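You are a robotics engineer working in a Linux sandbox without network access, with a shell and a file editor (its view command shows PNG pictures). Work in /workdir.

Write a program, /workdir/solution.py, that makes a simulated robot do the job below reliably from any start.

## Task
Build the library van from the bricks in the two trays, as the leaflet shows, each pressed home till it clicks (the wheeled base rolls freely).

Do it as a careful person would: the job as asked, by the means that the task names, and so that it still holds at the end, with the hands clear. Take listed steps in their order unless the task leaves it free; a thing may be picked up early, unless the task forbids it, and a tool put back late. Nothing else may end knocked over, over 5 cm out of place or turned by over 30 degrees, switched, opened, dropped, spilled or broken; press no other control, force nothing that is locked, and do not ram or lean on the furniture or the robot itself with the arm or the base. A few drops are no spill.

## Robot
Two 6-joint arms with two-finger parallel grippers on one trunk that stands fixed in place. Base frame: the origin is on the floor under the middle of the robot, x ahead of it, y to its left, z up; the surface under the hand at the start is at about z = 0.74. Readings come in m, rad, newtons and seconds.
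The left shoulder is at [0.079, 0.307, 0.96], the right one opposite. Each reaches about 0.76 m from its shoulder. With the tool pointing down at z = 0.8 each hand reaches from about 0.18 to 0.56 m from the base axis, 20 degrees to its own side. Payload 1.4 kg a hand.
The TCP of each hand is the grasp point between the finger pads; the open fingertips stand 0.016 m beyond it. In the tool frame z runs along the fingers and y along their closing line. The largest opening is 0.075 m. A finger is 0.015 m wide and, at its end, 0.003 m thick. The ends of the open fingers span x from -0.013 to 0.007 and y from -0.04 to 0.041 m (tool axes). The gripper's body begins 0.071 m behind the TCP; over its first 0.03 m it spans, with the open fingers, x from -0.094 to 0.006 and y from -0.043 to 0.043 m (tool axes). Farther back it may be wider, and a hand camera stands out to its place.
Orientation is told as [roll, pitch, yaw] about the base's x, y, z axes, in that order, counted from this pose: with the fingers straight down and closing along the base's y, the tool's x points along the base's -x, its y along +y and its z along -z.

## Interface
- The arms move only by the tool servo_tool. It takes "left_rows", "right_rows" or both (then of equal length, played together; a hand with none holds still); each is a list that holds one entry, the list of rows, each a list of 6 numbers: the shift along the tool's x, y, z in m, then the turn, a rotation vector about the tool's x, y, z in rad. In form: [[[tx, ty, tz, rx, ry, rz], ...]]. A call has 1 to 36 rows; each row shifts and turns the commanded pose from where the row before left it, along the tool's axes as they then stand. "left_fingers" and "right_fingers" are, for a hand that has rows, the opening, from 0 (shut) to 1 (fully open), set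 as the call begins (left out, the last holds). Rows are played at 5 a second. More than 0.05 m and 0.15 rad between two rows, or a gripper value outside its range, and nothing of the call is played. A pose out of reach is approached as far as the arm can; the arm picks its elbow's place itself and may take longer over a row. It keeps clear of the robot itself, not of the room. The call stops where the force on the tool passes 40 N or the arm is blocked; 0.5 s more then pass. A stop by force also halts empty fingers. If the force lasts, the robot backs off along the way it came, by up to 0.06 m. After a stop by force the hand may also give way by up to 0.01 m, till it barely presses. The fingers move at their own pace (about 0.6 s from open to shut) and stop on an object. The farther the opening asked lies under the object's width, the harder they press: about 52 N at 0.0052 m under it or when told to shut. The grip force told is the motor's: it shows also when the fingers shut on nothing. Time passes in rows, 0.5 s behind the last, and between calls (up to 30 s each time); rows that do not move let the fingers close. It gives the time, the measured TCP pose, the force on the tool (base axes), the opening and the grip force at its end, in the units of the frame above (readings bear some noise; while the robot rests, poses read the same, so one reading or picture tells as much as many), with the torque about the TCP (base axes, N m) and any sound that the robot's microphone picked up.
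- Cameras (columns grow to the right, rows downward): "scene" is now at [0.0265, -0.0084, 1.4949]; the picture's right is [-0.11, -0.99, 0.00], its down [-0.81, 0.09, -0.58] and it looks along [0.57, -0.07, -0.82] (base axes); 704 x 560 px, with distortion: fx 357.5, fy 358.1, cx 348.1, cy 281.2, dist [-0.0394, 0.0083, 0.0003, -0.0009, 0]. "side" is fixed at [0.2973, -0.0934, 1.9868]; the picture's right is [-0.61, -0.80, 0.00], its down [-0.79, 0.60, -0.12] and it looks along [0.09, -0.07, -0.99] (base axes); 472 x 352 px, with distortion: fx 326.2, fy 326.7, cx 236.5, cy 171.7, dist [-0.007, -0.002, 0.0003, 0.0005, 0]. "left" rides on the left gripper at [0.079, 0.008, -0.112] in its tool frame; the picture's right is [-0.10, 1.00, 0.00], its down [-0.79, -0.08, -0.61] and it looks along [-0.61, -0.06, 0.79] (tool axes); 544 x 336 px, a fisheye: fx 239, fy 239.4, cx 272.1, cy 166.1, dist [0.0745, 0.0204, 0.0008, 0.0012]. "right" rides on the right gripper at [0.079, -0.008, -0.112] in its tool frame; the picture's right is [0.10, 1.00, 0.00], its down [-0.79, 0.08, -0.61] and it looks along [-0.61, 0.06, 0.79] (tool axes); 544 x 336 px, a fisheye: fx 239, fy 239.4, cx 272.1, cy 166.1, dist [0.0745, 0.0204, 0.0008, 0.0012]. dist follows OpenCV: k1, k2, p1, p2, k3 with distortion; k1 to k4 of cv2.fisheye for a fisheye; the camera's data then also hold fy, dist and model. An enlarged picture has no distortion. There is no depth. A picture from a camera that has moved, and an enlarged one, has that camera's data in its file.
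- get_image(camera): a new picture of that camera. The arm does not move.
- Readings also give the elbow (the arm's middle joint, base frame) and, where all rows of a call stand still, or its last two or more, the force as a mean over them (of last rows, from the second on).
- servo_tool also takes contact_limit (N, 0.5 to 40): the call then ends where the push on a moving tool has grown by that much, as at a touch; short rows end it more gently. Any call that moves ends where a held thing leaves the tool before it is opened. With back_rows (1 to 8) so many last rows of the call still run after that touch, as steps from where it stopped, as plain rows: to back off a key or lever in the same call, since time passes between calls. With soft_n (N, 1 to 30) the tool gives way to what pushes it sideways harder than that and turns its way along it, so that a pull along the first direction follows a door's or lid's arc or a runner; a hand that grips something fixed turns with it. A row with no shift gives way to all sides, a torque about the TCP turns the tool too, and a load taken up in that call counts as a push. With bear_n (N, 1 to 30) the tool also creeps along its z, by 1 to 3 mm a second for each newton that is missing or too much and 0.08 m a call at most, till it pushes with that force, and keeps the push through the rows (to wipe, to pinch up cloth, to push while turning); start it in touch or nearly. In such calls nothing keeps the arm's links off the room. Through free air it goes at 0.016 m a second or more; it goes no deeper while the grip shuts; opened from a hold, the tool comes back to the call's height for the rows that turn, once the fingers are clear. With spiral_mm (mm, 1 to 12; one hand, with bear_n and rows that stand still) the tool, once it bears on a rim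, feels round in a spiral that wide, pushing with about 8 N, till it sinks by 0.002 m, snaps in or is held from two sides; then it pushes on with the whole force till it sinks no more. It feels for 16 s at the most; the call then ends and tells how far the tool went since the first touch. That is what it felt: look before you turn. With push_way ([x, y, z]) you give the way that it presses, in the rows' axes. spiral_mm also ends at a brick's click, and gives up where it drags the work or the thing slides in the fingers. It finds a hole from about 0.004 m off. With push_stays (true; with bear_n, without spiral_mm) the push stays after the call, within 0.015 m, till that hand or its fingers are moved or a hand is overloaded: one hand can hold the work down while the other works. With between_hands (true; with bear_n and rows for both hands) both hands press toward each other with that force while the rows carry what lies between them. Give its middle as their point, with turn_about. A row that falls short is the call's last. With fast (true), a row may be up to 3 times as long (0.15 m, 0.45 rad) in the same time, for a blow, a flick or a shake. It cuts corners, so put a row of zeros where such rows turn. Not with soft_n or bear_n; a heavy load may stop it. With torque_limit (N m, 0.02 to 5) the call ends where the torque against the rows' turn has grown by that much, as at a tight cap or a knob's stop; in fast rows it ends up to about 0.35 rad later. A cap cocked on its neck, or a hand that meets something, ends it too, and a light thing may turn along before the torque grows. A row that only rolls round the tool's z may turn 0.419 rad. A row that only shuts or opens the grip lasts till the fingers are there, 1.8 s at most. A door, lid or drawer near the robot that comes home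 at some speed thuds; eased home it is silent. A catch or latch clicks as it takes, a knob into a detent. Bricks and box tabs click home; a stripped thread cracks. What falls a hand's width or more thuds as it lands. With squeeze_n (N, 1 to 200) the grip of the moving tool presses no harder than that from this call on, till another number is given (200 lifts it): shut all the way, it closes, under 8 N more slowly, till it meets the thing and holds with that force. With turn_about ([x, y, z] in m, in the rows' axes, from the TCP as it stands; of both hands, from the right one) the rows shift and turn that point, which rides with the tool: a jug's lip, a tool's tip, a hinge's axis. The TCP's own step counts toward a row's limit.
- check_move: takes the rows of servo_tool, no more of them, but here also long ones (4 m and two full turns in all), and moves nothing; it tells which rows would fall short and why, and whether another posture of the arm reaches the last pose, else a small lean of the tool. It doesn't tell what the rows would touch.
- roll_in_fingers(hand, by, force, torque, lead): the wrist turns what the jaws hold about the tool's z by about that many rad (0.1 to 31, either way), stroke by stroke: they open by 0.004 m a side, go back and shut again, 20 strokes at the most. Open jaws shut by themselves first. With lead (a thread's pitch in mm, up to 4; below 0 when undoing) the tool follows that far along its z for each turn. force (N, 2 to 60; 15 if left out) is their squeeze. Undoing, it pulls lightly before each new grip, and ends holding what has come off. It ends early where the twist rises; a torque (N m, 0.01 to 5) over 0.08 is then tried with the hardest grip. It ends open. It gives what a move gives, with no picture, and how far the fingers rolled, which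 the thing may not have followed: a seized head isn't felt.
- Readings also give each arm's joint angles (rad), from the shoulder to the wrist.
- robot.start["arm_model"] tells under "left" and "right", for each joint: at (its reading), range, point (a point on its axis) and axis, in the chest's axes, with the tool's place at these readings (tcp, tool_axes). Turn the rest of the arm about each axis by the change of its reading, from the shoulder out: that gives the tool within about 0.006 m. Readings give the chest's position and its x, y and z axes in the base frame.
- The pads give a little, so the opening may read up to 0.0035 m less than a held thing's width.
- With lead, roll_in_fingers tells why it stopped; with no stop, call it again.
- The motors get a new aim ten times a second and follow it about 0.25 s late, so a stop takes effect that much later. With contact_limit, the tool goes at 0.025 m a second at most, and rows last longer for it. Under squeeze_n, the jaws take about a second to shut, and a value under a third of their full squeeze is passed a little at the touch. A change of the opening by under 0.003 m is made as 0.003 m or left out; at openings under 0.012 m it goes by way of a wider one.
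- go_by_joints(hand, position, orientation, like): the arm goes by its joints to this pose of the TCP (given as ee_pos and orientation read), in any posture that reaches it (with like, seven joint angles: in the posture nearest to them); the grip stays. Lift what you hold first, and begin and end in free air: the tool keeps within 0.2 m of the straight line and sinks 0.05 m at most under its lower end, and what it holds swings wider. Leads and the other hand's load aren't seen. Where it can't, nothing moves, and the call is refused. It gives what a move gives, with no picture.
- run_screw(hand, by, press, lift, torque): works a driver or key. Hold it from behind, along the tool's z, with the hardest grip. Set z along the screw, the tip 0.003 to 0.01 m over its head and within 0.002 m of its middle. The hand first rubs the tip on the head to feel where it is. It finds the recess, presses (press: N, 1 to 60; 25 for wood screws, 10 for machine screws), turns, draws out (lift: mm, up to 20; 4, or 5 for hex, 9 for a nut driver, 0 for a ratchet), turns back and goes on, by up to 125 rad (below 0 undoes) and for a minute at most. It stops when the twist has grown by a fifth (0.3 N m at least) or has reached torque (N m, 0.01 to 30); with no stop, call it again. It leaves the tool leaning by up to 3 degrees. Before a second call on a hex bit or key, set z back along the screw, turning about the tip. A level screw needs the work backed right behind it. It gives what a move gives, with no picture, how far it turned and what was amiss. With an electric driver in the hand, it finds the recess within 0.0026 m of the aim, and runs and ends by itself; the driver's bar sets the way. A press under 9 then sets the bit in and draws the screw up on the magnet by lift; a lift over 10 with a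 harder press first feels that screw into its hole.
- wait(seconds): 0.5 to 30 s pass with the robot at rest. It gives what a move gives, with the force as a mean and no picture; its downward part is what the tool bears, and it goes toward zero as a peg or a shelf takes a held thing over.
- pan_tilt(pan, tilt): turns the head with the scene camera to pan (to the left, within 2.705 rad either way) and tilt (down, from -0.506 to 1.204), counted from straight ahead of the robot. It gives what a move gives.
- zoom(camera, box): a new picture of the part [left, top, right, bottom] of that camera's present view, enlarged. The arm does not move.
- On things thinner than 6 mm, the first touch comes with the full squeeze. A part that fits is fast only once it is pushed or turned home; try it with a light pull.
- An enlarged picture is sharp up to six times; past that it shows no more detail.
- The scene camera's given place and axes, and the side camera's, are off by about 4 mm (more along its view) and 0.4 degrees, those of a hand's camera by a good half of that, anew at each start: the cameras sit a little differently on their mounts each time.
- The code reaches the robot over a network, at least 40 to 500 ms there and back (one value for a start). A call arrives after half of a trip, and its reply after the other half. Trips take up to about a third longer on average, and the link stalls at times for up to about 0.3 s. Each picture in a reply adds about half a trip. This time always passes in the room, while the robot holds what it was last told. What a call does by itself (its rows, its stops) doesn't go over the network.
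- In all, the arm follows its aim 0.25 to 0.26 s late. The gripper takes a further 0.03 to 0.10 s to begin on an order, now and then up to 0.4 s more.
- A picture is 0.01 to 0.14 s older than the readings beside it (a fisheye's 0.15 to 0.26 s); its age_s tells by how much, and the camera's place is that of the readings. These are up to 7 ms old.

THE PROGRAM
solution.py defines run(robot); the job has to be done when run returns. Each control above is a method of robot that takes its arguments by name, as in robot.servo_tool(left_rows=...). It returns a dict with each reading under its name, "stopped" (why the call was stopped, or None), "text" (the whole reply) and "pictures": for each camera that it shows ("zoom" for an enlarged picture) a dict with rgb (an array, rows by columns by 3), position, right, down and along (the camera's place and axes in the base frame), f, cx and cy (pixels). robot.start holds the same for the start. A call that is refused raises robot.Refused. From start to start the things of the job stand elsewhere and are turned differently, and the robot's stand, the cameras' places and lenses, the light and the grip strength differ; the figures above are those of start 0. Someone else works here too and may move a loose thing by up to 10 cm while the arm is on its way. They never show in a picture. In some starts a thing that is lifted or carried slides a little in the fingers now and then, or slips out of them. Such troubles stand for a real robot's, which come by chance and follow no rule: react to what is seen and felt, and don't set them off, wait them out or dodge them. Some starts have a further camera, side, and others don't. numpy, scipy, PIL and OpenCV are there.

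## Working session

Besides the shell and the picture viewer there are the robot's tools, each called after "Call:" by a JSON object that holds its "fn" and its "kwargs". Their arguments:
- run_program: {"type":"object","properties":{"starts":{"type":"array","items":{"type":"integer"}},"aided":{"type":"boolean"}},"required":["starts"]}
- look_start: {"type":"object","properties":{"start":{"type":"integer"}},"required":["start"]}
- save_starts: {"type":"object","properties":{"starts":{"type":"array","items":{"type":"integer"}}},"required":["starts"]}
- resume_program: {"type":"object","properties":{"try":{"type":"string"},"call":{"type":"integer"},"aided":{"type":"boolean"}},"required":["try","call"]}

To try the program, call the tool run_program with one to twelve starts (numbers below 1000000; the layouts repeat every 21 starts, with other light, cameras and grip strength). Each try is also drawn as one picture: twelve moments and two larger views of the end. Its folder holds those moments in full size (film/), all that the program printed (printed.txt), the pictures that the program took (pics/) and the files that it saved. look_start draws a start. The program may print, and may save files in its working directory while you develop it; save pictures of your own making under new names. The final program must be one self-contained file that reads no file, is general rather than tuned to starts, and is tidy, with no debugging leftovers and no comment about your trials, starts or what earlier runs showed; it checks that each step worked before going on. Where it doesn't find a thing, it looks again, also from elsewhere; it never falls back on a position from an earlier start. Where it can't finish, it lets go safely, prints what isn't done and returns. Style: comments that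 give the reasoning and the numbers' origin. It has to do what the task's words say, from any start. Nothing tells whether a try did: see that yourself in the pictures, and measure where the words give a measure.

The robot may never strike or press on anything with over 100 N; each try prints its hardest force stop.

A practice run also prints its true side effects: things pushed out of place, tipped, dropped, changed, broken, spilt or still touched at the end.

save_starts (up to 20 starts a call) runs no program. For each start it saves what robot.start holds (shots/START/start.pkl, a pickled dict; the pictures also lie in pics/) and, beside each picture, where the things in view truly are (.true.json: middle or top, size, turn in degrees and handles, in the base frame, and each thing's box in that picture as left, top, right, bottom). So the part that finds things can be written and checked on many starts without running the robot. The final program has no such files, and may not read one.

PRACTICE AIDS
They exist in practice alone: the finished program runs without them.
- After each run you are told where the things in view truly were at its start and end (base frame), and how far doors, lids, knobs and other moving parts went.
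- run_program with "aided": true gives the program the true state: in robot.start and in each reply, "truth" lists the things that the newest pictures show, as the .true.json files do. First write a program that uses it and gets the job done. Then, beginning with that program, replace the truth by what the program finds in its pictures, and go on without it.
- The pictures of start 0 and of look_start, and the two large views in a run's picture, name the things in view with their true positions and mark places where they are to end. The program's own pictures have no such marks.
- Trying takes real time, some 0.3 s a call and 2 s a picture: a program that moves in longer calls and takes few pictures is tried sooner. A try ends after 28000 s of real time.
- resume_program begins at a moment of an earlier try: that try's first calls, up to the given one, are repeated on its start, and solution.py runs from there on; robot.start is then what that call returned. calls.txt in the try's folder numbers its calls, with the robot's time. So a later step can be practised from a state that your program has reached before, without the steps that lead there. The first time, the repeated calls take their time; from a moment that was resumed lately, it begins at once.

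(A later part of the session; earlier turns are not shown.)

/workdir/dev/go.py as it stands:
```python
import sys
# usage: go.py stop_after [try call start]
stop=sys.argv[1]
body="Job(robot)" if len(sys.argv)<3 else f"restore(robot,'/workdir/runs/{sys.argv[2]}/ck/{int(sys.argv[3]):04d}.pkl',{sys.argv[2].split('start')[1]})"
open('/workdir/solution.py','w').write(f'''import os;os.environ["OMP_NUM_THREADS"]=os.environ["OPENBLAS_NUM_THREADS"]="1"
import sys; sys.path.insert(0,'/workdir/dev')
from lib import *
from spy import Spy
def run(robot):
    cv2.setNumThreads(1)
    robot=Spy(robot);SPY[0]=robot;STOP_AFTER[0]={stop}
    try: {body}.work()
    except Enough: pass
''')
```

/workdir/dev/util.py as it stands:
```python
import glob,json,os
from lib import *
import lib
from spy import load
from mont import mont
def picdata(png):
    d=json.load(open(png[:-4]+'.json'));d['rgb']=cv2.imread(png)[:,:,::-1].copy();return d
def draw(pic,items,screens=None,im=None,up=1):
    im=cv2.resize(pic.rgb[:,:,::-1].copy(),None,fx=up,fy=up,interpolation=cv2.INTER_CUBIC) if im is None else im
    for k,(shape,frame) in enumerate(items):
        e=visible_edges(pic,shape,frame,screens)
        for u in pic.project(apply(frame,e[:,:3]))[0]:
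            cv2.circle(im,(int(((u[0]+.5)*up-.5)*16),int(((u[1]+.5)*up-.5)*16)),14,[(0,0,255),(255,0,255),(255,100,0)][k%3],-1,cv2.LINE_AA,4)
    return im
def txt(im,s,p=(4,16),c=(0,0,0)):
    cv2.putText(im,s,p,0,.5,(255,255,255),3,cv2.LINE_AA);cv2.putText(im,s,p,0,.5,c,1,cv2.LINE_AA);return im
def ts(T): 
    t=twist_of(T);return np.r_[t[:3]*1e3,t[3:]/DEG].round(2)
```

```bash
cd /workdir && cat src/70_fetch.py src/90_run.py
```

```text
# ---------------------------------------------------------------------------
# Moving parts to where they are needed
# ---------------------------------------------------------------------------

HANDY_REACH = 0.35      # from its shoulder, an arm is steadiest about here
STEADY_REACH = 0.41     # with the van's middle farther out, the arm sways over its far side
FAR, PULL = 0.62, 0.045     # past this reach only tilted grips are left; how far such a part is pulled in
AWKWARD = 6.5           # a grip that costs more is tilted, leaning and skewed all at once, or has failed
# Half length and width of the patch kept free for the van: room to roll, and for the fingers.
SITE = np.array([0.105, 0.07])


def ease(hand, tools):
    """Slack (rad) left at these poses and on the way back from them; under 0 they won't do."""
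    joints = hand.joints_for(tools)
    slack = np.minimum(hand.link.slack(joints) - 0.06, hand.slack(tools @ shift(z=-FIRST_LOOK)) - 0.02)
    # Where an upright tool would sway, a tilted one has to do: that brings the wrist nearer.
    return np.where((tools[..., 2, 2] < -0.99) & (hand.link.sway(joints) > 1.2 * MM), -1, slack)


class Porter(Bench):
    """Plans which hand takes a part by which grip, and where it sets it down."""

    def __init__(self, robot):
        super().__init__(robot)
        self.builder = None     # the hand that mounts the parts
        self.site = None        # where the van is to stand

    def times_failed(self, hand, tools):
        """For each of these poses, how many grips within 20 mm and 12 degrees of it have gone wrong."""
        return sum((np.abs(tools - tool) < pose(np.full((3, 3), 0.2), [0.02] * 3) + MM).all((1, 2))
                   for other, tool in self.failures if other is hand) + np.zeros(len(tools))

    def ways_to_take(self, part, hands, grips, obstacles):
        """(cost, hand, grip) of the ways that are in reach and have room, the best first."""
        tools = part.frame @ np.array([grip.tool for grip in grips])
        ways = [(grip.cost + 0.06 / (slack + 0.04) + sway / MM + 4 * failed, hand, grip, sway) for hand in hands
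                for grip, slack, sway, failed in zip(grips, ease(hand, tools), hand.link.sway(hand.joints_for(tools)),
                                                     self.times_failed(hand, tools)) if slack > 0]
        for cost, hand, grip, sway in sorted(ways, key=lambda way: way[0])[:250]:
            room = self.opening_for(part.frame @ grip.tool, grip.width, obstacles)[1]
            if room > LEAST_ROOM:
                yield cost + max(0, 1 - (room - sway) / (5 * MM)) * 3, hand, grip

    def on_site(self, points, margin=0.0):
        site = self.van.frame if self.van_stands_well() else self.site
        return (np.abs(apply(inverse(site), points)[..., :2]) < SITE + margin).all(-1)

    def free_places(self, part, obstacles, shunned=None, lying=None):
        """Poses on the table or in a tray with room around them, and what each costs.

        The part lies on the same side as now, or as in the given pose.
        """
        lying = part.shape.set_on(0, part.shape.rests[part.rest] if lying is None else lying)
        lying = shift(*-apply(lying, part.shape.middle)[:2]) @ lying
        spots = np.array([(x, y, TABLE + 9 * MM) for x in np.arange(self.furniture.front + 0.035, 0.6, 0.015)
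                          for y in np.arange(-0.42, 0.421, 0.015)])
        radius = np.linalg.norm(apply(lying, part.shape.corners)[:, :2], axis=1).max()
        spare = np.minimum(obstacles.distance(spots, 0.08), spots[:, 0] - self.furniture.front - 0.01) - radius
        fit = (spare > 5 * MM) & ~self.on_site(spots, radius - 3 * MM)
        if shunned is not None:
            fit &= np.linalg.norm(spots[:, None, :2] - shunned[:, :2], axis=2).min(1) > 0.06 + radius
        spots, spare = spots[fit], spare[fit]
        costs = (np.abs(self.builder.link.reach(spots) - HANDY_REACH) / 0.07) ** 2 - np.minimum(spare, 0.025) / 0.012
        costs += np.linalg.norm(spots - part.middle, axis=1) / 0.4
        yaws = np.array([spin(z=yaw * DEG) for yaw in range(0, 360, 15)]) @ lying
        places = np.array([shift(x, y, self.furniture.level((x, y))) for x, y, _ in spots]).reshape(-1, 1, 4, 4) @ yaws
        return places.reshape(-1, 4, 4), np.repeat(costs, len(yaws))

    def places_for_builder(self, part, grips, obstacles):
        """The free places from which the builder reaches the part with one of these grips."""
        places, costs = self.free_places(part, obstacles)
        slack = np.max([ease(self.builder, places @ grip.tool) for grip in grips[:8]], 0)
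        fit = slack > 0.02
        return places[fit], costs[fit] + 0.06 / (slack[fit] + 0.02)

    def plan_carry(self, part, ways, places, costs, obstacles, grips_after=None):
        """The best (hand, grip, place) that has room at the place, also for one of the grips after."""
        if not ways or not len(places):
            return None
        tools = [inverse(squared(inverse(grip.tool), part.shape)) for _, _, grip in ways]
        slack = np.array([ease(hand, places @ tool) for (_, hand, _), tool in zip(ways, tools)])
        totals = np.add.outer([cost for cost, _, _ in ways], costs) + 0.03 / (np.abs(slack) + 0.02)
        totals[slack <= 0] = np.inf
        for _ in range(min(200, (slack > 0).sum())):
            way, index = np.unravel_index(totals.argmin(), totals.shape)
            (_, hand, grip), there = ways[way], Part(part.colour, part.kind, places[index])
            if self.opening_for(there.frame @ tools[way], grip.width, obstacles)[1] >= LEAST_ROOM + MM and (
                    grips_after is None or any(self.ways_to_take(there, [self.builder], grips_after, obstacles))):
                return hand, grip, there.frame
            # What is in the way there may well be in the way of the neighbouring plans.
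            totals += 0.2 * (np.linalg.norm((places - there.frame)[:, :2, 3], axis=1) < 0.02)
            totals[way, index] = np.inf
        return None

    def some_ways(self, part, obstacles):
        """A choice of ways to take a part, with each hand that can."""
        grips = grips_for(part.kind, part.rest)
        return [way for hand in self.hands
                for way in itertools.islice(self.ways_to_take(part, [hand], grips, obstacles), 30)]

    def carry(self, part, plan):
        hand, grip, place = plan
        self.pick(hand, part, grip)
        if hand.slack(place @ inverse(hand.hold)) > 0.02:
            self.put_down(hand, place)
        else:
            self.set_aside(hand)

    def set_aside(self, hand, grips_after=None):
        """Set the held part down: best where the builder can take it anew, at worst where it came from."""
        part, obstacles = hand.held, self.obstacles(hand.held)
        way = [(0, hand, Grip(inverse(hand.hold), min(hand.opening, 4 * PITCH), 0))]
        plan = grips_after and self.plan_carry(part, way, *self.places_for_builder(part, grips_after, obstacles),
                                               obstacles, grips_after)
        plan = plan or self.plan_carry(part, way, *self.free_places(part, obstacles), obstacles)
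        self.put_down(hand, plan[2] if plan else hand.taken_at @ hand.hold)

    def in_the_way(self, part, tools, width):
        """The other loose parts that the gripper would come near at these poses."""
        return [other for other in self.parts if other not in (part, self.van)
                and any(self.opening_for(tool, width, Obstacles(other.shape.box.moved(other.frame)))[1]
                        < LEAST_ROOM + 1.5 * MM for tool in tools)]

    def clear_away(self, part, shunned, depth=0):
        """Move a part to some place that is off the site and away from these points."""
        obstacles = self.obstacles(part)
        plan = self.plan_carry(part, self.some_ways(part, obstacles),
                               *self.free_places(part, obstacles, shunned), obstacles)
        if plan:
            return self.carry(part, plan)
        if depth < 2:
            for _, _, grip in self.some_ways(part, self.obstacles(part, loose=False))[:1]:
                for other in self.in_the_way(part, [part.frame @ grip.tool], grip.width)[:1]:
                    return self.clear_away(other, np.vstack([shunned, part.middle]), depth + 1)
        raise Trouble(f"the {part} cannot be moved out of the way")

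    def nearest_hand(self, part):
        return min(self.hands, key=lambda hand: hand.link.reach(part.middle))

    def pull_nearer(self, part, obstacles):
        """Hook a stud with the fingertips and slide the part toward the shoulder; False if that can't be done.

        Over the part the tool can tilt more than beside it, and so it reaches farther.
        """
        hand, fork = self.nearest_hand(part), 4 * MM    # opened this far, the tips centre on the stud
        outward = unit((part.middle - hand.link.points[0]) * (1, 1, 0))
        pull = shift(*-PULL * outward)
        if (part.rest or part.kind.startswith("window")
                or obstacles.distance(apply(pull @ part.frame, part.shape.corners)).min() < 0):
            return False    # it would roll, tip over or get caught
        # Pulled by a near stud in line with its middle, it follows without turning much.
        stud = min(apply(part.frame, part.shape.studs),
                   key=lambda stud: abs(np.cross(stud - part.middle, outward)[2]) + 0.5 * stud @ outward)
        for beyond, tilt in itertools.product((8 * MM, 2 * MM), (40, 44, 48, 52, 55)):
            tool = pose(pointing(math.atan2(outward[1], outward[0]), tilt * DEG), stud + beyond * outward)
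            tool = tool @ shift(x=-FINGER_FRONT, z=-FINGERTIP)
            if ease(hand, shift(*3 * MM * outward) @ tool) > 0 and obstacles.room(tool, fork) > LEAST_ROOM:
                break
        else:
            return False
        note("PULL", hand=hand.name, part=str(part), beyond=beyond, tilt=tilt)
        on_part = inverse(part.frame) @ tool
        self.travel(hand, hand.joints_for(shift(z=0.015) @ tool @ shift(z=-0.04)), FULL_OPENING)
        for reach in (0.015, 5 * MM):
            self.locate(hand, part, reach)
            hand.glide(shift(z=0.015) @ part.frame @ on_part @ shift(z=-0.01))
        hand.set_fingers(fork)
        tool = part.frame @ on_part
        hand.glide(shift(z=0.012) @ tool)
        tool = shift(z=-2 * MM) @ tool      # so that the tips bear lightly on the top
        hand.glide(tool, step=0.003, free=False)
        note("  on it", miss=inverse(tool) @ hand.tool, force=hand.force)
        hand.glide(shift(*-(PULL + beyond - STUD_RADIUS) * outward) @ tool, step=0.004, free=False)
        note("  pulled", miss=inverse(pull @ tool) @ hand.tool, force=hand.force)
        hand.glide(shift(z=0.03) @ hand.tool)
        hand.set_fingers(FULL_OPENING)
        # It is looked for halfway, as it may have come all the way or not at all.
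        part.frame, part.seen_as = shift(*-PULL / 2 * outward) @ part.frame, None
        self.locate(hand, part, 0.03)
        return True

    def bring(self, part, targets, grips_after=None):
        """One move that gets a part to one of its targets, or makes that easier.

        targets(obstacles) gives places and their costs.
        """
        obstacles = self.obstacles(part)
        ways = self.some_ways(part, obstacles)
        if self.nearest_hand(part).link.reach(part.middle) > FAR and all(cost > AWKWARD for cost, _, _ in ways):
            if self.pull_nearer(part, obstacles):
                return None
        plan = self.plan_carry(part, ways, *targets(obstacles), obstacles, grips_after)
        if plan:
            return self.carry(part, plan)
        # Would it work without the other loose parts? Then one of them has to go.
        fixed = self.obstacles(part, loose=False)
        plan = self.plan_carry(part, self.some_ways(part, fixed), *targets(fixed), fixed, grips_after)
        if plan:
            _, grip, place = plan
            near = [other for other in self.parts if other not in (part, self.van)
                    and np.linalg.norm((other.frame - place)[:2, 3]) < 0.1]
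            near.sort(key=lambda other: np.linalg.norm((other.frame - place)[:2, 3]))
            for other in (near if ways else self.in_the_way(part, [part.frame @ grip.tool], grip.width))[:1]:
                return self.clear_away(other, np.array([part.middle, place[:3, 3]]))
        # Else halfway: to where a hand can take it from straight above.
        plan = self.plan_carry(part, ways, *self.free_places(part, obstacles, part.middle[None]), obstacles)
        if plan:
            return self.carry(part, plan)
        raise Trouble(f"no hand can take the {part}")

    def turn_over(self, part):
        """One move toward standing a fallen part upright.

        The table lets the tool tilt by about 45 degrees either way, which rolls the
        part nearly onto its next side; it drops the rest of the way as it is let go.
        """
        obstacles, grips = self.obstacles(part), rolling_grips(part)
        ways = list(itertools.islice(self.ways_to_take(part, self.hands, grips, obstacles), 30))
        for angle, way in itertools.product((90, 84, 78), sorted(ways, key=lambda way: way[0])):
            lying = part.shape.set_on(TABLE, rolled(part, way[2], angle))
            if Obstacles(Solids()).room(lying @ way[2].tool, way[2].width + 0.014) > LEAST_ROOM + MM:
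                plan = self.plan_carry(part, [way], *self.free_places(part, obstacles, lying=lying), obstacles)
                if plan:
                    return self.carry(part, plan)
        return self.bring(part, lambda obstacles: self.places_for_builder(part, grips, obstacles), grips)

    def choose_site(self):
        """Pick the builder and the van's place.

        The van stands across that arm's reach. The arm comes down on an arc, and
        so pushes sideways on the wheels, where they do not roll.
        """
        furniture, fixed, sites = self.furniture, Obstacles(self.furniture.solids), []
        loose = np.array([part.middle for part in self.parts if part is not self.van]).reshape(-1, 3)
        outline = box_points(box_corners((-0.08, -0.047, 5 * MM), (0.08, 0.047, 6 * MM)), 0.01)
        for hand, x, y in itertools.product(self.hands, np.arange(0.28, 0.52, 0.01), np.arange(-0.4, 0.401, 0.01)):
            shoulder, reach = hand.link.points[0], hand.link.reach(np.array([x, y, 0]))
            level = furniture.level((x, y))
            self.site = flat(x, y, level, math.atan2(y - shoulder[1], x - shoulder[0]) + math.pi / 2)
            points = apply(self.site, outline)
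            if (not 0.3 < reach < 0.47 or points[:, 0].min() < furniture.front + 0.02
                    or fixed.distance(points).min() < 5 * MM):
                continue
            # Parts on the site or out of this hand's reach cost a move each, and the middle is
            # needed for handing parts over. A tray only serves if the free table is too far off.
            moves = self.on_site(loose, 0.015).sum() + 0.5 * (hand.link.reach(loose) > 0.47).sum()
            cost = ((reach - HANDY_REACH) / 0.04) ** 2 + 0.6 * moves - min(y * np.sign(shoulder[1]), 0.2) / 0.03
            sites.append((cost + 10 * (level > TABLE) + 20 * (reach > STEADY_REACH), hand, self.site))
        if not sites:
            raise Trouble("there is no room for the van")
        _, self.builder, self.site = min(sites, key=lambda site: site[0])
        note("SITE", hand=self.builder.name, site=self.site, reach=float(self.builder.link.reach(self.site[:3, 3])))

    def van_stands_well(self):
        """Once it is built on, the van is only carried back if it has gone far or to the table's edge,
        and if it still fits in the gripper."""
        miss, leeway = inverse(self.site) @ self.van.frame, 2.5 if self.mounted else 1
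        wheels = apply(self.van.frame, [(x, y * WHEEL_FACES[1], 0) for x in (-AXLE, AXLE) for y in (-1, 1)])
        return (np.abs([miss[0, 3] / 0.025, miss[1, 3] / 0.015, miss[1, 0] / math.sin(9 * DEG)]).max() < leeway
                and wheels[:, 0].min() > self.furniture.front + 3 * MM or self.van.shape.high[2] > 0.102)

    def prepare_site(self):
        """One move toward having the van alone on its site; False if it is there already."""
        for part in sorted(self.parts, key=lambda part: np.linalg.norm(part.middle - self.site[:3, 3])):
            if part is not self.van and self.on_site(apply(part.frame, part.shape.corners), -8 * MM).any():
                self.clear_away(part, self.site[None, :3, 3])
                return True
        if self.van_stands_well():
            return False
        self.bring(self.van, lambda _: (np.array([self.site, self.site @ spin(z=math.pi)]), np.zeros(2)))
        return True


# ---------------------------------------------------------------------------
# The job
# ---------------------------------------------------------------------------

class Job(Builder):
    """Follows the leaflet, and starts over from what it sees whenever a step goes wrong."""

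    def open_slots(self):
        """What is still to be mounted, in order: from the rear, and from the builder's side.

        So each part has its neighbours on one side or in one corner only. What stands
        behind the rear axle comes last, as pressing on it needs studs of the same height ahead.
        """
        side = 0 if self.builder is None else apply(inverse(self.van.frame), self.builder.link.points[0])[1]
        return [slot for step in LEAFLET
                for slot in sorted(step, key=lambda slot: (slot.u <= -3, slot.u, -side * slot.v))
                if slot not in self.mounted]

    def missing(self):
        """Models of the parts that are still needed and have not been found."""
        counts = collections.Counter((slot.colour, slot.kind) for slot in self.open_slots())
        counts.subtract((part.colour, part.kind) for part in self.parts)
        return [Part(*name) for name in counts.elements()]

    def parts_for(self, slot):
        return [part for part in self.parts if (part.colour, part.kind) == (slot.colour, slot.kind)]

    def survey(self):
        """Find the van and all loose parts with the scene camera."""
        for hand in self.hands:
            self.park(hand)
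        self.robot.pan_tilt(pan=0, tilt=1.0)
        if self.furniture is None:
            self.furniture = Furniture(self.robot.get_image(camera="scene")["pictures"]["scene"])
        tiles = [self.robot.zoom(camera="scene", box=[x, y, x + 190, y + 151])["pictures"]["zoom"]
                 for x in (20, 180, 340, 500) for y in (150, 270)]
        view = Overview(Picture(stitch(tiles, self.furniture.work_space())), self.furniture)
        vans = view.find([Part("black", "base", shape=self.van and self.van.shape)])
        if not vans:
            raise Trouble("the van is not to be seen")
        # What lies on the van can't be told from it in this view.
        self.van, self.parts = vans[0], vans + [part for part in self.parts if part.perched]
        self.parts += view.find(self.missing())
        note("SURVEY", missing=[str(p) for p in self.missing()], lying=[str(p) for p in self.parts if p.rest],
             picture=view.picture, shapes=[(part.shape, part.frame) for part in self.parts])

    def look_from_above(self, hand, spot):
        """Hold the camera 0.3 m over a spot, best on its far side, where the head does not see."""
        views = [(yaw, pose(pointing(yaw * DEG, tilt * DEG), (*spot, TABLE)) @ shift(x=-0.03, z=-0.2))
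                 for yaw in range(0, 360, 30) for tilt in (0, 25, -25)]
        _, tool = max(views, key=lambda view: min(hand.slack(view[1]), 0.15) - abs(view[0] - 180) / 3000)
        self.travel(hand, hand.joints_for(tool), FULL_OPENING)

    def search_table(self):
        """Look for what is missing with the hands' cameras: around the van first, then all over the table."""
        for hand in sorted(self.hands, key=lambda hand: hand is not self.builder):
            side = np.sign(hand.link.points[0, 1])
            for spot in [self.van.middle[:2]] + [(x, side * y) for y in (0.12, 0.4) for x in (0.36, 0.56)]:
                self.look_from_above(hand, spot)
                if len(hand.sightings) < 2:
                    self.locate(hand, self.van, 0.025)
                view = Overview(hand.look(np.array([(*spot, TABLE)]), 0.2), self.furniture, self.parts)
                self.parts += view.find(self.missing())
                note("SEARCH", missing=[str(p) for p in self.missing()], picture=view.picture,
                     shapes=[(part.shape, part.frame) for part in self.parts])
                if not self.missing():
                    return

    def seek_on_van(self, hand, part):
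        """See whether a part that has slipped out over the van has come to lie on it."""
        van = self.van
        if van.shape.box.distance(apply(inverse(van.frame), [(*part.middle[:2], TABLE + 0.02)]))[0] > 0.01:
            return
        self.locate(hand, van, 0.012)
        picture = hand.look(np.array([part.middle]), 0.07)
        screens = hand.finger_screens()
        matches = [match for height in np.unique(van.shape.studs[:, 2].round(4)) + van.frame[2, 3] + TOUCH
                   for match in self.matches_in(picture, part, part.middle, height, screens)]
        best = max(matches, key=lambda match: match.evidence, default=None)
        note("SEEK", evidence=[round(m.evidence) for m in matches[:12]], picture=picture,
             shapes=[(best.shape, best.frame)] if best else [])
        if best and best.evidence > 15:
            self.parts.append(best)

    def recover(self):
        """Get the hands empty and clear of the table."""
        for hand in self.hands:
            part = hand.held
            if part and hand.opening > NOTHING_HELD:
                hand.glide(shift(z=0.03) @ hand.tool)
                self.set_aside(hand)
            elif part:
                part.frame = hand.tool @ hand.hold
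                self.let_go(hand, 0.03)
                if part is not self.van:
                    self.parts.remove(part)
                    hand.set_fingers(FULL_OPENING)
                    self.seek_on_van(hand, part)
            elif hand.tool[2, 3] < TABLE + 0.2:
                self.let_go(hand, hand.opening + 0.01)

    def listen(self):
        """A part under strain can pop out of its latch some 15 s later, so the last ones get time for that."""
        self.park(self.builder)
        self.builder.read(self.robot.wait(seconds=30))
        if self.owed:
            self.latched, self.owed = (0, 0), 0
        return self.unlatched() <= 0

    def step(self):
        """The next move; True once there is nothing more to do."""
        if self.builder is None:
            for hand in self.hands:
                hand.find_own_fingers()
            self.choose_site()
        if self.prepare_site():
            return False
        if self.unlatched() > 0:
            self.latch()
            return False
        if not self.open_slots():
            return self.listen()
        slot = self.open_slots()[0]
        if not self.parts_for(slot):
            self.search_table()
        if not self.parts_for(slot):
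            raise Trouble(f"no {slot.colour} {slot.kind} is to be seen")
        self.advance(slot, self.parts_for(slot))
        return False

    def work(self):
        troubles, moves, known, done = 0, 0, self.van is not None, False
        while not done and troubles < 6 and moves < (30 if self.open_slots() else 6):
            checkpoint(self)
            mounted, moves = len(self.mounted), moves + 1
            try:
                if not known:
                    self.recover()
                    self.survey()
                    known = True
                done = self.step()
            except Trouble as trouble:
                note("TROUBLE", what=str(trouble))
                print(f"Starting the step anew: {trouble}.")
                if not isinstance(trouble, Rethink) or any(hand.held for hand in self.hands):
                    troubles, known = troubles + 1, False
            if len(self.mounted) > mounted:
                troubles = moves = 0
        self.finish()

    def finish(self):
        """Leave the hands empty and clear, and tell what is not done."""
        for _ in range(3):
            with contextlib.suppress(Trouble):
                self.recover()
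                for hand in self.hands:
                    self.park(hand)
                break
        for slot in self.open_slots():
            print(f"Not done: the {slot} is not mounted.")
        if self.unlatched() + self.owed > 0:
            print(f"Not done: {self.unlatched() + self.owed} of the mounted parts have not clicked.")


def run(robot):
    Job(robot).work()
```

```bash
cd /workdir && cat src/80_mount.py; cat dev/spy.py dev/pr.py
```

```text
# ---------------------------------------------------------------------------
# Mounting
# ---------------------------------------------------------------------------

HOVER = 4 * MM          # over the studs' tops, while the part is lined up
TOUCH = 3.8 * MM        # a part's height over its seat where it meets the studs
CATCH = 0.4 * MM        # how far off a part may be and still find the studs
CLUTCH = 3.0            # N that it takes for each stud
HARDEST = 33.0          # N; at 40 the arm stops by itself


class Aim:
    """Where to set a part, given that the pictures may be a little off and where it has missed.

    An outline reads a hair too small, so a part seems farther from the camera
    than it is: too low, and off along the view, which is the tool's x. Parts that sit on
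    their studs read 1 mm off that way if they are one stud long, and 0.3 mm if four.
    """

    ERRORS = np.array(list(itertools.product(np.arange(-1.8, 1.81, 0.1) * MM, repeat=2)))

    def __init__(self, kind, view):
        self.view, self.misses = view, []
        studs = 2 * SHAPES[kind].high[:2].max() / PITCH
        self.update((0.25 + 0.7 / studs ** 2) * MM)

    def catches(self, spots):
        distance = np.linalg.norm(spots[..., None, :] - self.ERRORS, axis=-1)
        return 1 / (1 + np.exp(np.minimum((distance - CATCH) / (0.07 * MM), 50)))

    def update(self, bias):
        along, across = self.ERRORS @ self.view + bias, self.ERRORS @ (self.view[1], -self.view[0])
        self.weights = (1 + ((along / (0.27 * MM)) ** 2 + (across / (0.15 * MM)) ** 2) / 4) ** -3
        for spot in self.misses:
            self.weights *= 1 - 0.85 * self.catches(spot)
        chances = [self.catches(spot) @ self.weights for spot in self.ERRORS]
        self.spot, self.best = self.ERRORS[np.argmax(chances)], max(chances)

    def promise(self, spot):
        """The chance at this spot as a share of the best chance."""
        return self.catches(spot) @ self.weights / self.best

    def missed(self, spot, height):
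        """A part on top of its studs is 4.05 mm up, so the height that it reads tells how far off it is seen."""
        self.misses.append(spot)
        self.update(np.clip(0.35 * MM + 0.55 * (4.05 * MM - height), 0, 1.25 * MM))


class Builder(Porter):
    """Sets the parts on the van."""

    def __init__(self, robot):
        super().__init__(robot)
        self.latched = (0, 0)   # how many of the mounted parts had clicked when so many pops had been heard
        self.owed = 0           # clicks that no pressing has brought about so far
        self.clicks_before = 0  # the newest part went on

    def room_to_mount(self, slot, tool, width):
        """Room for the gripper, with the tool at this pose in the slot's frame."""
        tool = self.van.frame @ slot.frame @ tool
        if self.builder.slack(tool) < 0.08:
            return -1.0
        obstacles = Obstacles(self.van.shape.solids.moved(self.van.frame))
        # Beside a plate the tips are level with its seat; it is enough that it gets halfway there.
        lowest = 2 * MM * slot.kind.startswith("plate")
        return min(obstacles.room(tool @ shift(z=-back), opening)
                   for back in (lowest, 0.015) for opening in (width, min(FULL_OPENING, width + 6 * MM)))

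    def grips_to_mount(self, slot):
        """The grips with which a part can go into its slot."""
        grips = []
        for grip in upright_grips(slot.kind):
            room = self.room_to_mount(slot, grip.tool, grip.width)
            if room > 1.2 * MM:
                cost = grip.cost + max(0, 4 - room / MM)
                grips += [Grip(symmetry @ grip.tool, grip.width, cost) for symmetry in symmetries(slot.kind)]
        return sorted(grips, key=lambda grip: grip.cost)

    def hold_will_do(self, slot, hold):
        """Whether the part can go in as it is held."""
        room = self.room_to_mount(slot, inverse(hold), self.builder.opening + MM)
        return room > 0.5 * MM and -hold[2, 2] > math.cos(8 * DEG)

    def merit(self, slot, hold):
        """Room counts first, up to 4 mm; then the joints' slack."""
        room = self.room_to_mount(slot, inverse(hold), self.builder.opening + MM)
        return min(room / MM, 4) + self.builder.slack(self.van.frame @ slot.frame @ inverse(hold))

    def free_side(self, slot):
        """The way (slot's axes) that leads away from the part's neighbours; nil if it has none."""
        neighbours = self.van.shape.bodies.moved(inverse(slot.frame))
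        points = box_points(SHAPES[slot.kind].box.hulls[0], 4 * MM)
        points = points[points[:, 2] > 2 * MM]
        ways = np.array([(x, y, 0) for x in (-1, 0, 1) for y in (-1, 0, 1)])
        blocked = np.array([neighbours.distance(points + 1.5 * MM * way).min() < 0 for way in ways])
        return unit(-ways[blocked].sum(0))

    def measure(self, slot):
        """The held part's pose in its slot's frame, from one picture that shows both."""
        hand, van, shape = self.builder, self.van, SHAPES[slot.kind]
        around = apply(van.frame @ slot.frame, box_corners((-0.03, -0.03, 0), (0.03, 0.03, 0)))
        picture = hand.look(np.vstack([apply(hand.tool @ hand.hold, shape.corners), around]), 4 * MM)
        fingers = hand.finger_screens()
        screens = fingers + van.shape.bodies.moved(shift(z=-2 * MM) @ van.frame)
        part = refine(picture, shape, hand.tool @ hand.hold, [0.002] * 3 + [0.008] * 3, 1.2 * MM, screens)
        if part.score < 0.7 * hand.hold_score:      # it may have slid in the fingers
            part = max(part, self.fit_held(hand, picture, screens), key=lambda fit: fit.score)
        screens = fingers + shape.solids.moved(part.frame)
        level = flat(*van.frame[:3, 3], yaw_of(van.frame))
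        spread = [0.004] * 3 + [0.008, 0.008, 0.03]
        # A stud's inner rim can be taken for its outer one, and a press bends the arm by
        # some millimetres, so the fit starts from several places.
        guesses = [van.frame] + [part.frame @ shift(z=-height) @ inverse(slot.frame) for height in (0, TOUCH)]
        guesses += [match for _, match in search(
            picture, van.shape, [shift(z=z * MM) @ van.frame for z in (-1.5, 0, 1.5)], 6 * MM, screens, 0.6 * MM)]
        fit = max((refine(picture, van.shape, guess, spread, 1.5 * MM, screens, level) for guess in guesses),
                  key=lambda fit: fit.score)
        fit = refine(picture, van.shape, fit.frame, spread, 0.8 * MM, screens, level)
        seen = inverse(fit.frame @ slot.frame) @ part.frame
        note("measure", seen=seen, scores=np.array([part.score, fit.score]), van=inverse(van.frame) @ fit.frame,
             force=hand.force, picture=picture, shapes=[(shape, part.frame), (van.shape, fit.frame)],
             screens=[fingers, screens], keep=(slot.kind, len(self.mounted), slot.frame, hand.tool, hand.opening))
        if part.score < 0.18 or fit.score < 0.12:
            raise Trouble(f"the {hand.held} or the van is not where it was")
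        hand.hold, hand.hold_score = inverse(hand.tool) @ part.frame, part.score
        van.frame, van.seen_as = fit.frame, None
        return seen

    def rates(self, slot, joints):
        """How each joint shifts and turns the held part, in the slot's axes."""
        hand, axes = self.builder, (self.van.frame @ slot.frame)[:3, :3]
        rates = hand.link.jacobian(hand.true_joints(joints), hand.hold[:3, 3])
        return np.vstack([axes.T @ rates[:3], axes.T @ rates[3:]])

    def come_down(self, slot, away):
        """Bring the part to just over its slot, with the wrist drawn back from the neighbours.

        Gives the ways in which the wrist's joints are to come on from there.
        """
        hand, van = self.builder, self.van
        lean = spin(*np.cross((0, 0, 1), away) * 0.3 * DEG)     # its top must not meet a neighbour first
        height = van.shape.high[2] - slot.frame[2, 3] + 9 * MM
        for attempt in range(4):
            landing = hand.joints_for(van.frame @ slot.frame @ shift(z=TOUCH) @ lean @ inverse(hand.hold))
            rates, ways = self.rates(slot, landing), np.zeros(6)
            ways[WRIST] = np.where(away @ rates[:3, WRIST] > 0, -1, 1)
            goal = landing - ways * RUN_UP
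            goal[SHOULDER] += (HOVER + STUD_HEIGHT - TOUCH) / rates[2, SHOULDER]
            low = hand.tool_at(goal)
            high = shift(z=max(height - HOVER - STUD_HEIGHT, 0.012)) @ low
            if attempt and np.linalg.norm((hand.tool - high)[:2, 3]) < (1 + 0.5 * attempt) * MM:
                break
            hand.poise(high, low)
            self.measure(slot)
        hand.glide(shift(z=low[2, 3] - hand.tool[2, 3]) @ hand.tool, step=0.005)
        return ways

    def line_up(self, slot, ways, aim):
        """Shift the part with the wrist until the shoulder alone would set it on its studs.

        The wrist's joints are the finest, as they are nearest. Each stops up to half
        a millimetre off by chance, so those that are off go back and come again.
        Gives the spot where it will land and its height, or None if it has to come down anew.
        """
        hand = self.builder
        lever = np.linalg.norm(SHAPES[slot.kind].high[:2] - PITCH / 2 + SIDE_GAP)    # of its farthest studs
        for attempt in range(25):
            seen, rates = twist_of(self.measure(slot)), self.rates(slot, hand.joints)
            drop = rates[:, SHOULDER] / rates[2, SHOULDER]
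            landing, rates = seen - drop * (seen[2] - TOUCH), rates - np.outer(drop, rates[2])
            miss, askew = landing - np.r_[aim.spot, 0, 0, 0, 0], abs(landing[5]) * lever > (0.16 + 0.005 * attempt) * MM
            note("  land at", at=pose_of(landing), promise=float(aim.promise(landing[:2])))
            if not askew and aim.promise(landing[:2]) > 0.85 - 0.015 * attempt:
                return landing[:2], seen[2]
            moving, wanted = (WRIST, [0, 1, 5]) if askew else (WRIST[:2], [0, 1])
            change = np.zeros(6)
            change[moving] = -np.linalg.solve(rates[np.ix_(wanted, moving)], miss[wanted])
            if (np.linalg.norm((landing + rates @ change)[3:5]) > 1.5 * DEG
                    or not 1.2 * MM < seen[2] - STUD_HEIGHT < 3 * HOVER):
                return None
            shifts = np.abs(change) * np.linalg.norm(rates[:2], axis=0)
            again = (ways != 0) if askew else shifts >= min(0.15 * MM, shifts.max())
            hand.settle(hand.joints + change, ways * again)
        return None

    def sink(self, slot, height):
        """Set the held part down and press. Gives the height at which it stays if it misses its studs, else None.

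        A part that has found them yields to about 2.4 mm over its seat and then
        drops; one that has missed them stays at about 4 mm. Small parts can read
        up to 2 mm low, so only the drop counts while there is force to spare.
        """
        hand, least, clicks = self.builder, CLUTCH * len(studs_under(slot)) + 3, self.sounds["click"]
        hand.touch(hand.hold[:3, 3], height - 3 * MM)
        for force in hand.presses(hand.hold[:3, 3], sorted({min(least * more, HARDEST) for more in (1, 1.5, 2.2)})):
            height = self.height_of(slot)
            if height < 1.2 * MM or height > 3.3 * MM or self.sounds["click"] > clicks:
                break
        hand.relax()
        # The arm has sprung back, so the van's place is read anew, which also gives a second opinion.
        down = self.height_of(slot) < 3.3 * MM and height < (2.8 if force == HARDEST else 1.5) * MM
        return None if down or self.sounds["click"] > clicks and not self.owed else height

    def height_of(self, slot):
        """Of a part on its slot. One that can't be made out counts as down, as lifting it might lift the van."""
        try:
            return self.measure(slot)[2, 3]
        except Trouble:
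            return 0.0

    def lift_off(self, slot):
        """Raise a part that seems to have missed its studs; False if it is on them after all."""
        hand = self.builder
        lift = np.eye(6)[SHOULDER] * (HOVER + MM) / self.rates(slot, hand.joints)[2, SHOULDER]
        hand.follow(joint_path(hand.joints, hand.joints + lift))
        if self.height_of(slot) > TOUCH - MM:
            return True
        note("STUCK")
        hand.touch(hand.hold[:3, 3], HOVER + MM)
        hand.relax()
        return False

    def pressing_places(self, slot):
        """How the fingertips can press on a part's free studs: the tool's pose in the van's frame,
        the opening, and the tool's point that pushes.

        First over the middle of the studs that hold the part, then toward their corners.
        A push behind the rear axle would tip the van up and shoot it forward. There one
        tip pushes, and the other waits a millimetre over the studs three rows ahead.
        """
        hand, van, high, places = self.builder, self.van, SHAPES[slot.kind].high, []
        obstacles = Obstacles(van.shape.solids)
        studs = apply(inverse(slot.frame), van.shape.studs) + (0, 0, STUD_HEIGHT)
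        studs = studs[np.abs(studs[:, 2] - high[2]) < MM]
        own = studs[(np.abs(studs) < high + MM).all(1)]
        middles = sorted({tuple(((a + b) / 2).round(4)) for a in own for b in own})
        stances = np.array([(-0.5, 0.5), (0, 0), (0, 3), (-3, 0)]) * PITCH      # of the two tips
        for middle, yaw, stance in itertools.product(middles, range(0, 360, 90), stances):
            axes, aside = pose(pointing(yaw * DEG), middle), stance.mean()
            # A tip lies across one stud, or bridges the gap between two.
            tips = [apply(inverse(axes), studs)[:, :2] - (0, y) for y in stance]
            tips = [near[(np.abs(near) < (9 * MM, MM)).all(1), 0] for near in tips]
            between_axles = np.abs(apply(slot.frame @ axes, [(0, y, 0) for y in stance])[:, 0]) < AXLE - 5 * MM
            if not between_axles.any() or not all(len(near) and abs(near.mean()) < MM for near in tips):
                continue
            tool = slot.frame @ axes @ spin(x=-1.2 * DEG * np.sign(aside)) @ shift(y=aside, z=-FINGERTIP)
            opening = max(0, np.ptp(stance) - FINGER[0, 1])
            if hand.slack(van.frame @ tool) > 0.08 and obstacles.room(tool @ shift(z=-3 * MM), opening, 0) > 2 * MM:
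                roll = abs(hand.joints_for(van.frame @ tool)[5] - hand.joints[5])
                places.append((np.array(middle[:2]), (roll + (opening == 0)) * MM + abs(aside),
                               tool, opening, (0, -aside, FINGERTIP)))
        holding = studs_under(slot)[:, :2]
        targets = [holding.mean(0)] + [0.4 * holding.mean(0) + 0.6 * holding[(holding @ way).argmax()]
                                       for way in ((1, 0.9), (-1, -0.9), (1, -0.9), (-1, 0.9))]
        chosen = [np.argmin([np.linalg.norm(middle - target) + cost for middle, cost, *_ in places])
                  for target in targets if places]
        return [places[index][2:] for index in dict.fromkeys(chosen)]

    def unlatched(self):
        return len(self.mounted) - self.sounds["click"] + self.sounds["pop"] - self.owed

    def press_on(self, slot, tool, opening, point):
        """Press with the fingertips, harder and harder until nothing is left unlatched."""
        hand, van = self.builder, self.van
        note("FINISH", slot=str(slot), at=inverse(slot.frame) @ tool, opening=opening)
        self.travel(hand, hand.joints_for(van.frame @ tool @ shift(z=-0.022)), opening)
        for attempt in range(4):
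            self.locate(hand, van, 6 * MM)
            miss = (inverse(van.frame @ tool) @ hand.tool)[:3, 3]
            note("  over", miss=miss * 1e3)
            if miss[2] > -0.016 and np.abs(miss[:2]).max() < (1.2 + 0.4 * attempt) * MM:
                break
            hand.poise(van.frame @ tool @ shift(z=-0.009), van.frame @ tool)
        hand.glide(van.frame @ tool, step=0.004, free=False)
        hand.touch(point, 0)
        # Behind the axle the wrist also has to keep the van from rolling out from under it.
        hardest = HARDEST if abs(apply(tool, point)[0]) < AXLE - 5 * MM else 24
        least = min(CLUTCH * len(studs_under(slot)) + 3, hardest - 4)
        for _ in hand.presses(point, (least, (least + hardest) / 2, hardest)):
            if self.unlatched() <= 0:
                break
        hand.relax()
        hand.glide(hand.tool @ shift(z=-0.022))

    def latch(self):
        """Press on the parts that may be unlatched, the newest first, until each has clicked.

        A part that is held is mostly a little tilted and goes down without
        latching. Under the fingertips it is free to lie flat.
        """
        for attempt, index in itertools.product(range(5), reversed(range(len(self.mounted)))):
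            count, pops = self.latched
            if self.unlatched() > 0 and (index >= count or self.sounds["pop"] > pops):
                for place in self.pressing_places(self.mounted[index])[attempt:attempt + 1]:
                    self.press_on(self.mounted[index], *place)
        note("LATCHED", left=self.unlatched())
        if self.latched[0] < len(self.mounted) and self.sounds["click"] == self.clicks_before:
            # The newest part has not clicked at all, so it only lies there and has to go on anew.
            slot = self.mounted.pop()
            self.parts.append(Part(slot.colour, slot.kind, self.van.frame @ slot.frame @ shift(z=TOUCH)))
            self.van.shape = SHAPES["base"]
            for slot in self.mounted:
                self.van.shape = self.van.shape.joined(SHAPES[slot.kind], slot.frame)
        self.latched, self.owed = (len(self.mounted), self.sounds["pop"]), self.owed + self.unlatched()

    def mount(self, slot):
        hand, van, part = self.builder, self.van, self.builder.held
        note("MOUNT", slot=str(slot))
        above = van.frame @ slot.frame @ shift(z=van.shape.high[2] - slot.frame[2, 3] + 0.025)
        self.travel(hand, hand.joints_for(above @ inverse(hand.hold)))
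        self.check_hold(hand)
        self.locate(hand, van, 0.012)
        away, aim, ways = self.free_side(slot), Aim(slot.kind, unit(hand.hold[0, :2])), None
        self.clicks_before = self.sounds["click"]
        for _ in range(14):
            if ways is None:
                if not self.hold_will_do(slot, hand.hold):
                    raise Trouble(f"the {part} has slid too far in the fingers")
                ways = self.come_down(slot, away)
            lined_up = self.line_up(slot, ways, aim)
            if lined_up is None:
                hand.glide(shift(z=van.shape.high[2] - slot.frame[2, 3] + 3 * MM) @ hand.tool)
                ways = None
                continue
            spot, height = lined_up
            height = self.sink(slot, height)
            if height is None or not self.lift_off(slot):
                break
            note("MISSED", spot=spot * 1e3)
            aim.missed(spot, height)
        else:
            raise Trouble(f"the {part} does not find its studs")
        note("SEATED", spot=spot * 1e3, view=hand.hold[0, :2])
        self.parts.remove(part)
        self.mounted.append(slot)
        van.shape = van.shape.joined(part.shape, slot.frame)
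        self.let_go(hand, hand.opening + 8 * MM)
        self.locate(hand, van, 8 * MM)
        self.latch()

    def advance(self, slot, parts):
        """One move toward having the slot filled with one of these parts."""
        hand, grips = self.builder, self.grips_to_mount(slot)
        if not grips:
            raise Trouble(f"the place of the {slot} is out of reach")
        for part in parts:
            if part.rest:
                return self.turn_over(part)
        ways = [(*way, part) for part in parts
                for way in itertools.islice(self.ways_to_take(part, [hand], grips, self.obstacles(part)), 4)]
        if not ways:
            part = min(parts, key=lambda part: self.nearest_hand(part).link.reach(part.middle))
            return self.bring(part, lambda obstacles: self.places_for_builder(part, grips, obstacles), grips)
        _, _, grip, part = min(ways, key=lambda way: way[0])
        self.pick(hand, part, grip)
        # The part's frame is turned to suit the slot, as far as that leaves the part as it is.
        holds = [hold for hold in hand.hold @ symmetries(slot.kind) if self.hold_will_do(slot, hold)]
        if not holds:
            return self.set_aside(hand, grips)
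        hand.hold = max(holds, key=lambda hold: self.merit(slot, hold))
        return self.mount(slot)
"""dev only: logs every call and reply"""
import pickle,time,numpy as np
class Spy:
    def __init__(s,robot):
        s._r=robot;s.start=robot.start;s.Refused=robot.Refused;s.log=[];s._f=open('log.pkl','ab');s.n=0
        s._put(('start',{},s._strip(robot.start)))
    def _strip(s,r):
        o={k:v for k,v in r.items() if k!='pictures'}
        o['pictures']={c:{k:v for k,v in p.items() if k!='rgb'} for c,p in r.get('pictures',{}).items()}
        return o
    def _put(s,x): pickle.dump(x,s._f);s._f.flush()
    def note(s,tag,**k): s._put(('note',tag,k))
    def __getattr__(s,name):
        f=getattr(s._r,name)
        def g(**k):
            s.n+=1
            r=f(**k);s.last=r;s._put((name,k,s._strip(r)));return r
        return g
def load(d):
    o=[]
    with open(d+'/log.pkl','rb') as f:
        while 1:
            try:o.append(pickle.load(f))
            except EOFError:return o
import sys,re
for d in sys.argv[1:]:
    print('==',d);row=''
    for l in open(d+'/notes.txt'):
        w=l.split();n=w[0];t=w[1]
        if t=='MOUNT':
            if row: print(row)
            row='%s %s:'%(n,l.split('slot=')[1].strip().replace('brick ','').replace(' at ',''));pressed=False
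        elif t=='press': row+=' %.0fN'%float(l.split()[-1].strip(']'));pressed=True
        elif t=='measure' and row and pressed:
            v=re.search(r'seen=\[([^]]*)\]',l)[1].split();row+='(%s %s %s)'%tuple(v[:3]);pressed=False
        elif t=='HEARD': row+=' *'+l.split('what=')[1].strip().replace('click','C').replace('pop','POP').replace(', ','')
        elif t=='MISSED': row+=' MISS'
        elif t=='SEATED': row+=' |'+n
        elif t=='FINISH': row+=' F'+('' if l.split('slot=')[1].split(' at')[0].replace('brick ','') in row.split(':')[0] else '['+l.split('slot=')[1].split(' at')[0]+']')
        elif t=='LATCHED': row+=' ='+l.split('left=')[1].strip()
        elif t in('TROUBLE','STOPPED'): row+='\n   !! '+l.strip()[:130]
        if t not in('press','HEARD','measure'): pressed=False
    print(row)
```

```bash
cd /workdir && cat dev/s2.py; cat dev/s3.py | head -40; ls dev/surveys; cat dev/ed.py; cat dev/gox.py; ls runs | tail -15
```

```text
import sys,time,pickle,collections; sys.path.insert(0,'/workdir/dev')
from util import *
W=[Part(s.colour,s.kind) for st in LEAFLET for s in st]
ims=[]
for d in sys.argv[1:]:
    t=time.time();s=int(d.split('start')[1])%21
    fu=Furniture(picdata(sorted(glob.glob(f'{d}/pics/*_scene.png'))[1]))
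    Z=[picdata(f) for f in sorted(glob.glob(f'{d}/pics/*_zoom.png'),key=lambda f:int(f.split('/')[-1].split('_')[0]))[:8]]
    pic=Picture(stitch(Z,fu.work_space()));O=Overview(pic,fu)
    P=O.find([Part('black','base')]);P+=O.find(W)
    c=collections.Counter(map(str,P));w=collections.Counter(map(str,W));w['black base']=1
    th={}
    for f in glob.glob(f'shots/{s}/pics/*.true.json'):
        for t_ in json.load(open(f))['things']: th[(t_['name'],tuple(t_['centre']))]=t_
    e=np.array([min((p.middle-t['centre'] for p in P),key=np.linalg.norm) for t in th.values()] or [np.zeros(3)])*1e3
    print(d[5:],'%.0fs'%(time.time()-t),'missing',dict(w-c),'lying',[str(p) for p in P if p.rest],' '.join('%s%s:%.2f/%d'%(p.colour[0],p.kind[0]+p.kind[-3::2],p.score,p.evidence) for p in P if p.colour in('white','black') or p.evidence<30),'err',e.mean(0).round(1),abs(e-e.mean(0)).max(0).round(1),flush=True)
    im=draw(pic,[(p.shape,p.frame) for p in P])
    for T,h in fu.trays: cv2.polylines(im,[pic.project(apply(T,[(a*h[0],b*h[1],TRAY_RIM_TOP) for a,b in((1,1),(1,-1),(-1,-1),(-1,1))]))[0].astype(np.int32)],True,(255,0,0))
    if fu.leaflet is not None: cv2.polylines(im,[pic.project(np.c_[fu.leaflet,[.74,.74]])[0].astype(np.int32)],False,(255,0,0),2)
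    cv2.polylines(im,[pic.project(np.array([(fu.front,y,.74) for y in(-.5,.5)]))[0].astype(np.int32)],False,(255,0,0),2)
    ims.append(txt(im.copy(),d))
    os.makedirs('dev/surveys',exist_ok=True)
    for p in P: p.shape=None
    pickle.dump((fu,P),open(f'dev/surveys/{d.split("start")[1]}.pkl','wb'))
mont(ims,2,'dev/m1.png',.45 if len(ims)>2 else .8)
import resource;print('maxrss MB',resource.getrusage(0).ru_maxrss/1024)
import sys; sys.path.insert(0,'/workdir/dev')
from util import *
ims=[]
for s in range(20):
    d=picdata(glob.glob(f'shots/{s}/pics/*scene.png')[0]) if s not in(0,1,3,5,6,8) else picdata(sorted(glob.glob(f'runs/005_start{s}/pics/*_scene.png'))[1])
    x,y=np.meshgrid(np.arange(.9,.18,-.004),np.arange(.85,-.85,-.004),indexing='ij')
    local=apply(inverse(camera_pose(d)),np.dstack([x,y,np.full_like(x,TABLE)]))
    im=cv2.remap(d['rgb'][:,:,::-1].copy(),lens_pixels(d,local).astype(np.float32),None,cv2.INTER_LINEAR)
    fu=Furniture(d);px=lambda P:np.array([((.85-y)/.004,(.9-x)/.004) for x,y in P]).astype(np.int32)
    cv2.polylines(im,[px([(.8,fu.sides[0]),(fu.front,fu.sides[0]),(fu.front,fu.sides[1]),(.8,fu.sides[1])])]+([px(fu.leaflet)] if fu.leaflet is not None else []),False,(0,0,255))
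    for T,h in fu.trays: cv2.polylines(im,[px(apply(T,[(a*h[0],b*h[1],TRAY_RIM_TOP) for a,b in((1,1),(1,-1),(-1,-1),(-1,1))])[:,:2])],True,(255,0,0))
    ims.append(txt(im,str(s)))
mont(ims,4,'dev/m2.png')
0.pkl
1.pkl
2.pkl
25.pkl
3.pkl
31.pkl
32.pkl
33.pkl
35.pkl
36.pkl
37.pkl
38.pkl
39.pkl
40.pkl
5.pkl
6.pkl
7.pkl
8.pkl
def sub(p,*pairs):
    p='/workdir/src/'+p;s=open(p).read()
    for a,b in zip(pairs[::2],pairs[1::2]):
        assert s.count(a)==1,(p,a,s.count(a))
        s=s.replace(a,b)
    open(p,'w').write(s)
def between(p,start,end,new):
    p='/workdir/src/'+p;s=open(p).read()
    assert s.count(start)==1,(p,start,s.count(start))
    i=s.index(start);j=len(s) if end is None else s.index(end,i+1)
    open(p,'w').write(s[:i]+new+s[j:])
import sys
# usage: gox.py module try call
m,t,c=sys.argv[1:4]
open('/workdir/solution.py','w').write(f'''import os;os.environ["OMP_NUM_THREADS"]=os.environ["OPENBLAS_NUM_THREADS"]="1"
import sys; sys.path.insert(0,'/workdir/dev')
from lib import *
from spy import Spy
import {m}
def run(robot):
    cv2.setNumThreads(1)
    robot=Spy(robot);SPY[0]=robot
    {m}.go(restore(robot,'/workdir/runs/{t}/ck/{int(c):04d}.pkl',{t.split('start')[1]}))
''')
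028_start36
028_start37
028_start38
028_start39
028_start40
029_start27
029_start29
029_start42
029_start44
029_start52
029_start53
029_start54
029_start56
029_start58
029_start61
```

```bash
cd /workdir && cp -r src dev/src_v4 && python dev/go.py 5
```

```text
(no output)
```

Call:
{"fn": "run_program", "kwargs": {"starts": [29]}}

```text
start 29: the program ran to its end; ended at 923 s after 399 calls; force stops 0; side effects: none; picture: runs/030_start29/film.png
truly, at the start (base frame, m): black wheeled base middle [0.58, 0.006, 0.758], turned 165.0 degrees; teal two-by-four brick middle [0.553, -0.528, 0.752], turned -28.0 degrees; teal two-by-four brick middle [0.646, -0.339, 0.758], turned -79.0 degrees; teal two-by-four brick middle [0.609, 0.338, 0.758], turned -76.0 degrees; teal two-by-four sloped brick middle [0.43, 0.005, 0.752], turned -179.0 degrees; red one-by-two brick middle [0.68, 0.4, 0.758], turned -156.0 degrees; yellow one-by-two brick middle [0.575, 0.253, 0.758], turned -77.0 degrees; blue one-by-two brick middle [0.374, 0.374, 0.752], turned 158.0 degrees; green one-by-two brick middle [0.432, -0.215, 0.758], turned 148.0 degrees; purple one-by-two brick middle [0.431, -0.354, 0.758], turned 78.0 degrees; orange one-by-two brick middle [0.56, 0.407, 0.758], turned 169.0 degrees; white one-by-two window frame middle [0.531, -0.088, 0.761], turned 141.0 degrees; white one-by-two window frame middle [0.361, -0.37, 0.761], turned 89.0 degrees; white one-by-four window frame middle [0.576, -0.32, 0.767], turned -174.0 degrees; white one-by-four window frame middle [0.701, 0.011, 0.761], turned -57.0 degrees; teal two-by-four building plate middle [0.595, 0.133, 0.745], turned -115.0 degrees
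truly, at the end (base frame, m): black wheeled base middle [0.466, -0.266, 0.764], turned -85.0 degrees; teal two-by-four brick middle [0.448, -0.235, 0.79], turned 95.0 degrees; teal two-by-four brick middle [0.468, -0.282, 0.79], turned -175.0 degrees; teal two-by-four brick middle [0.479, -0.233, 0.79], turned -85.0 degrees; teal two-by-four sloped brick middle [0.47, -0.314, 0.79], turned -85.0 degrees; red one-by-two brick middle [0.463, -0.226, 0.809], turned 5.0 degrees; yellow one-by-two brick middle [0.575, 0.253, 0.758], turned -77.0 degrees; blue one-by-two brick middle [0.374, 0.374, 0.752], turned 158.0 degrees; green one-by-two brick middle [0.399, -0.119, 0.752], turned -87.0 degrees; purple one-by-two brick middle [0.379, -0.412, 0.752], turned 3.0 degrees; orange one-by-two brick middle [0.56, 0.407, 0.758], turned 169.0 degrees; white one-by-two window frame middle [0.531, -0.088, 0.761], turned 141.0 degrees; white one-by-two window frame middle [0.361, -0.37, 0.761], turned 89.0 degrees; white one-by-four window frame middle [0.576, -0.32, 0.767], turned -174.0 degrees; white one-by-four window frame middle [0.701, 0.011, 0.761], turned -57.0 degrees; teal two-by-four building plate middle [0.595, 0.133, 0.745], turned -115.0 degrees
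Starting the step anew: the teal brick 2x4 is not where it was.
```

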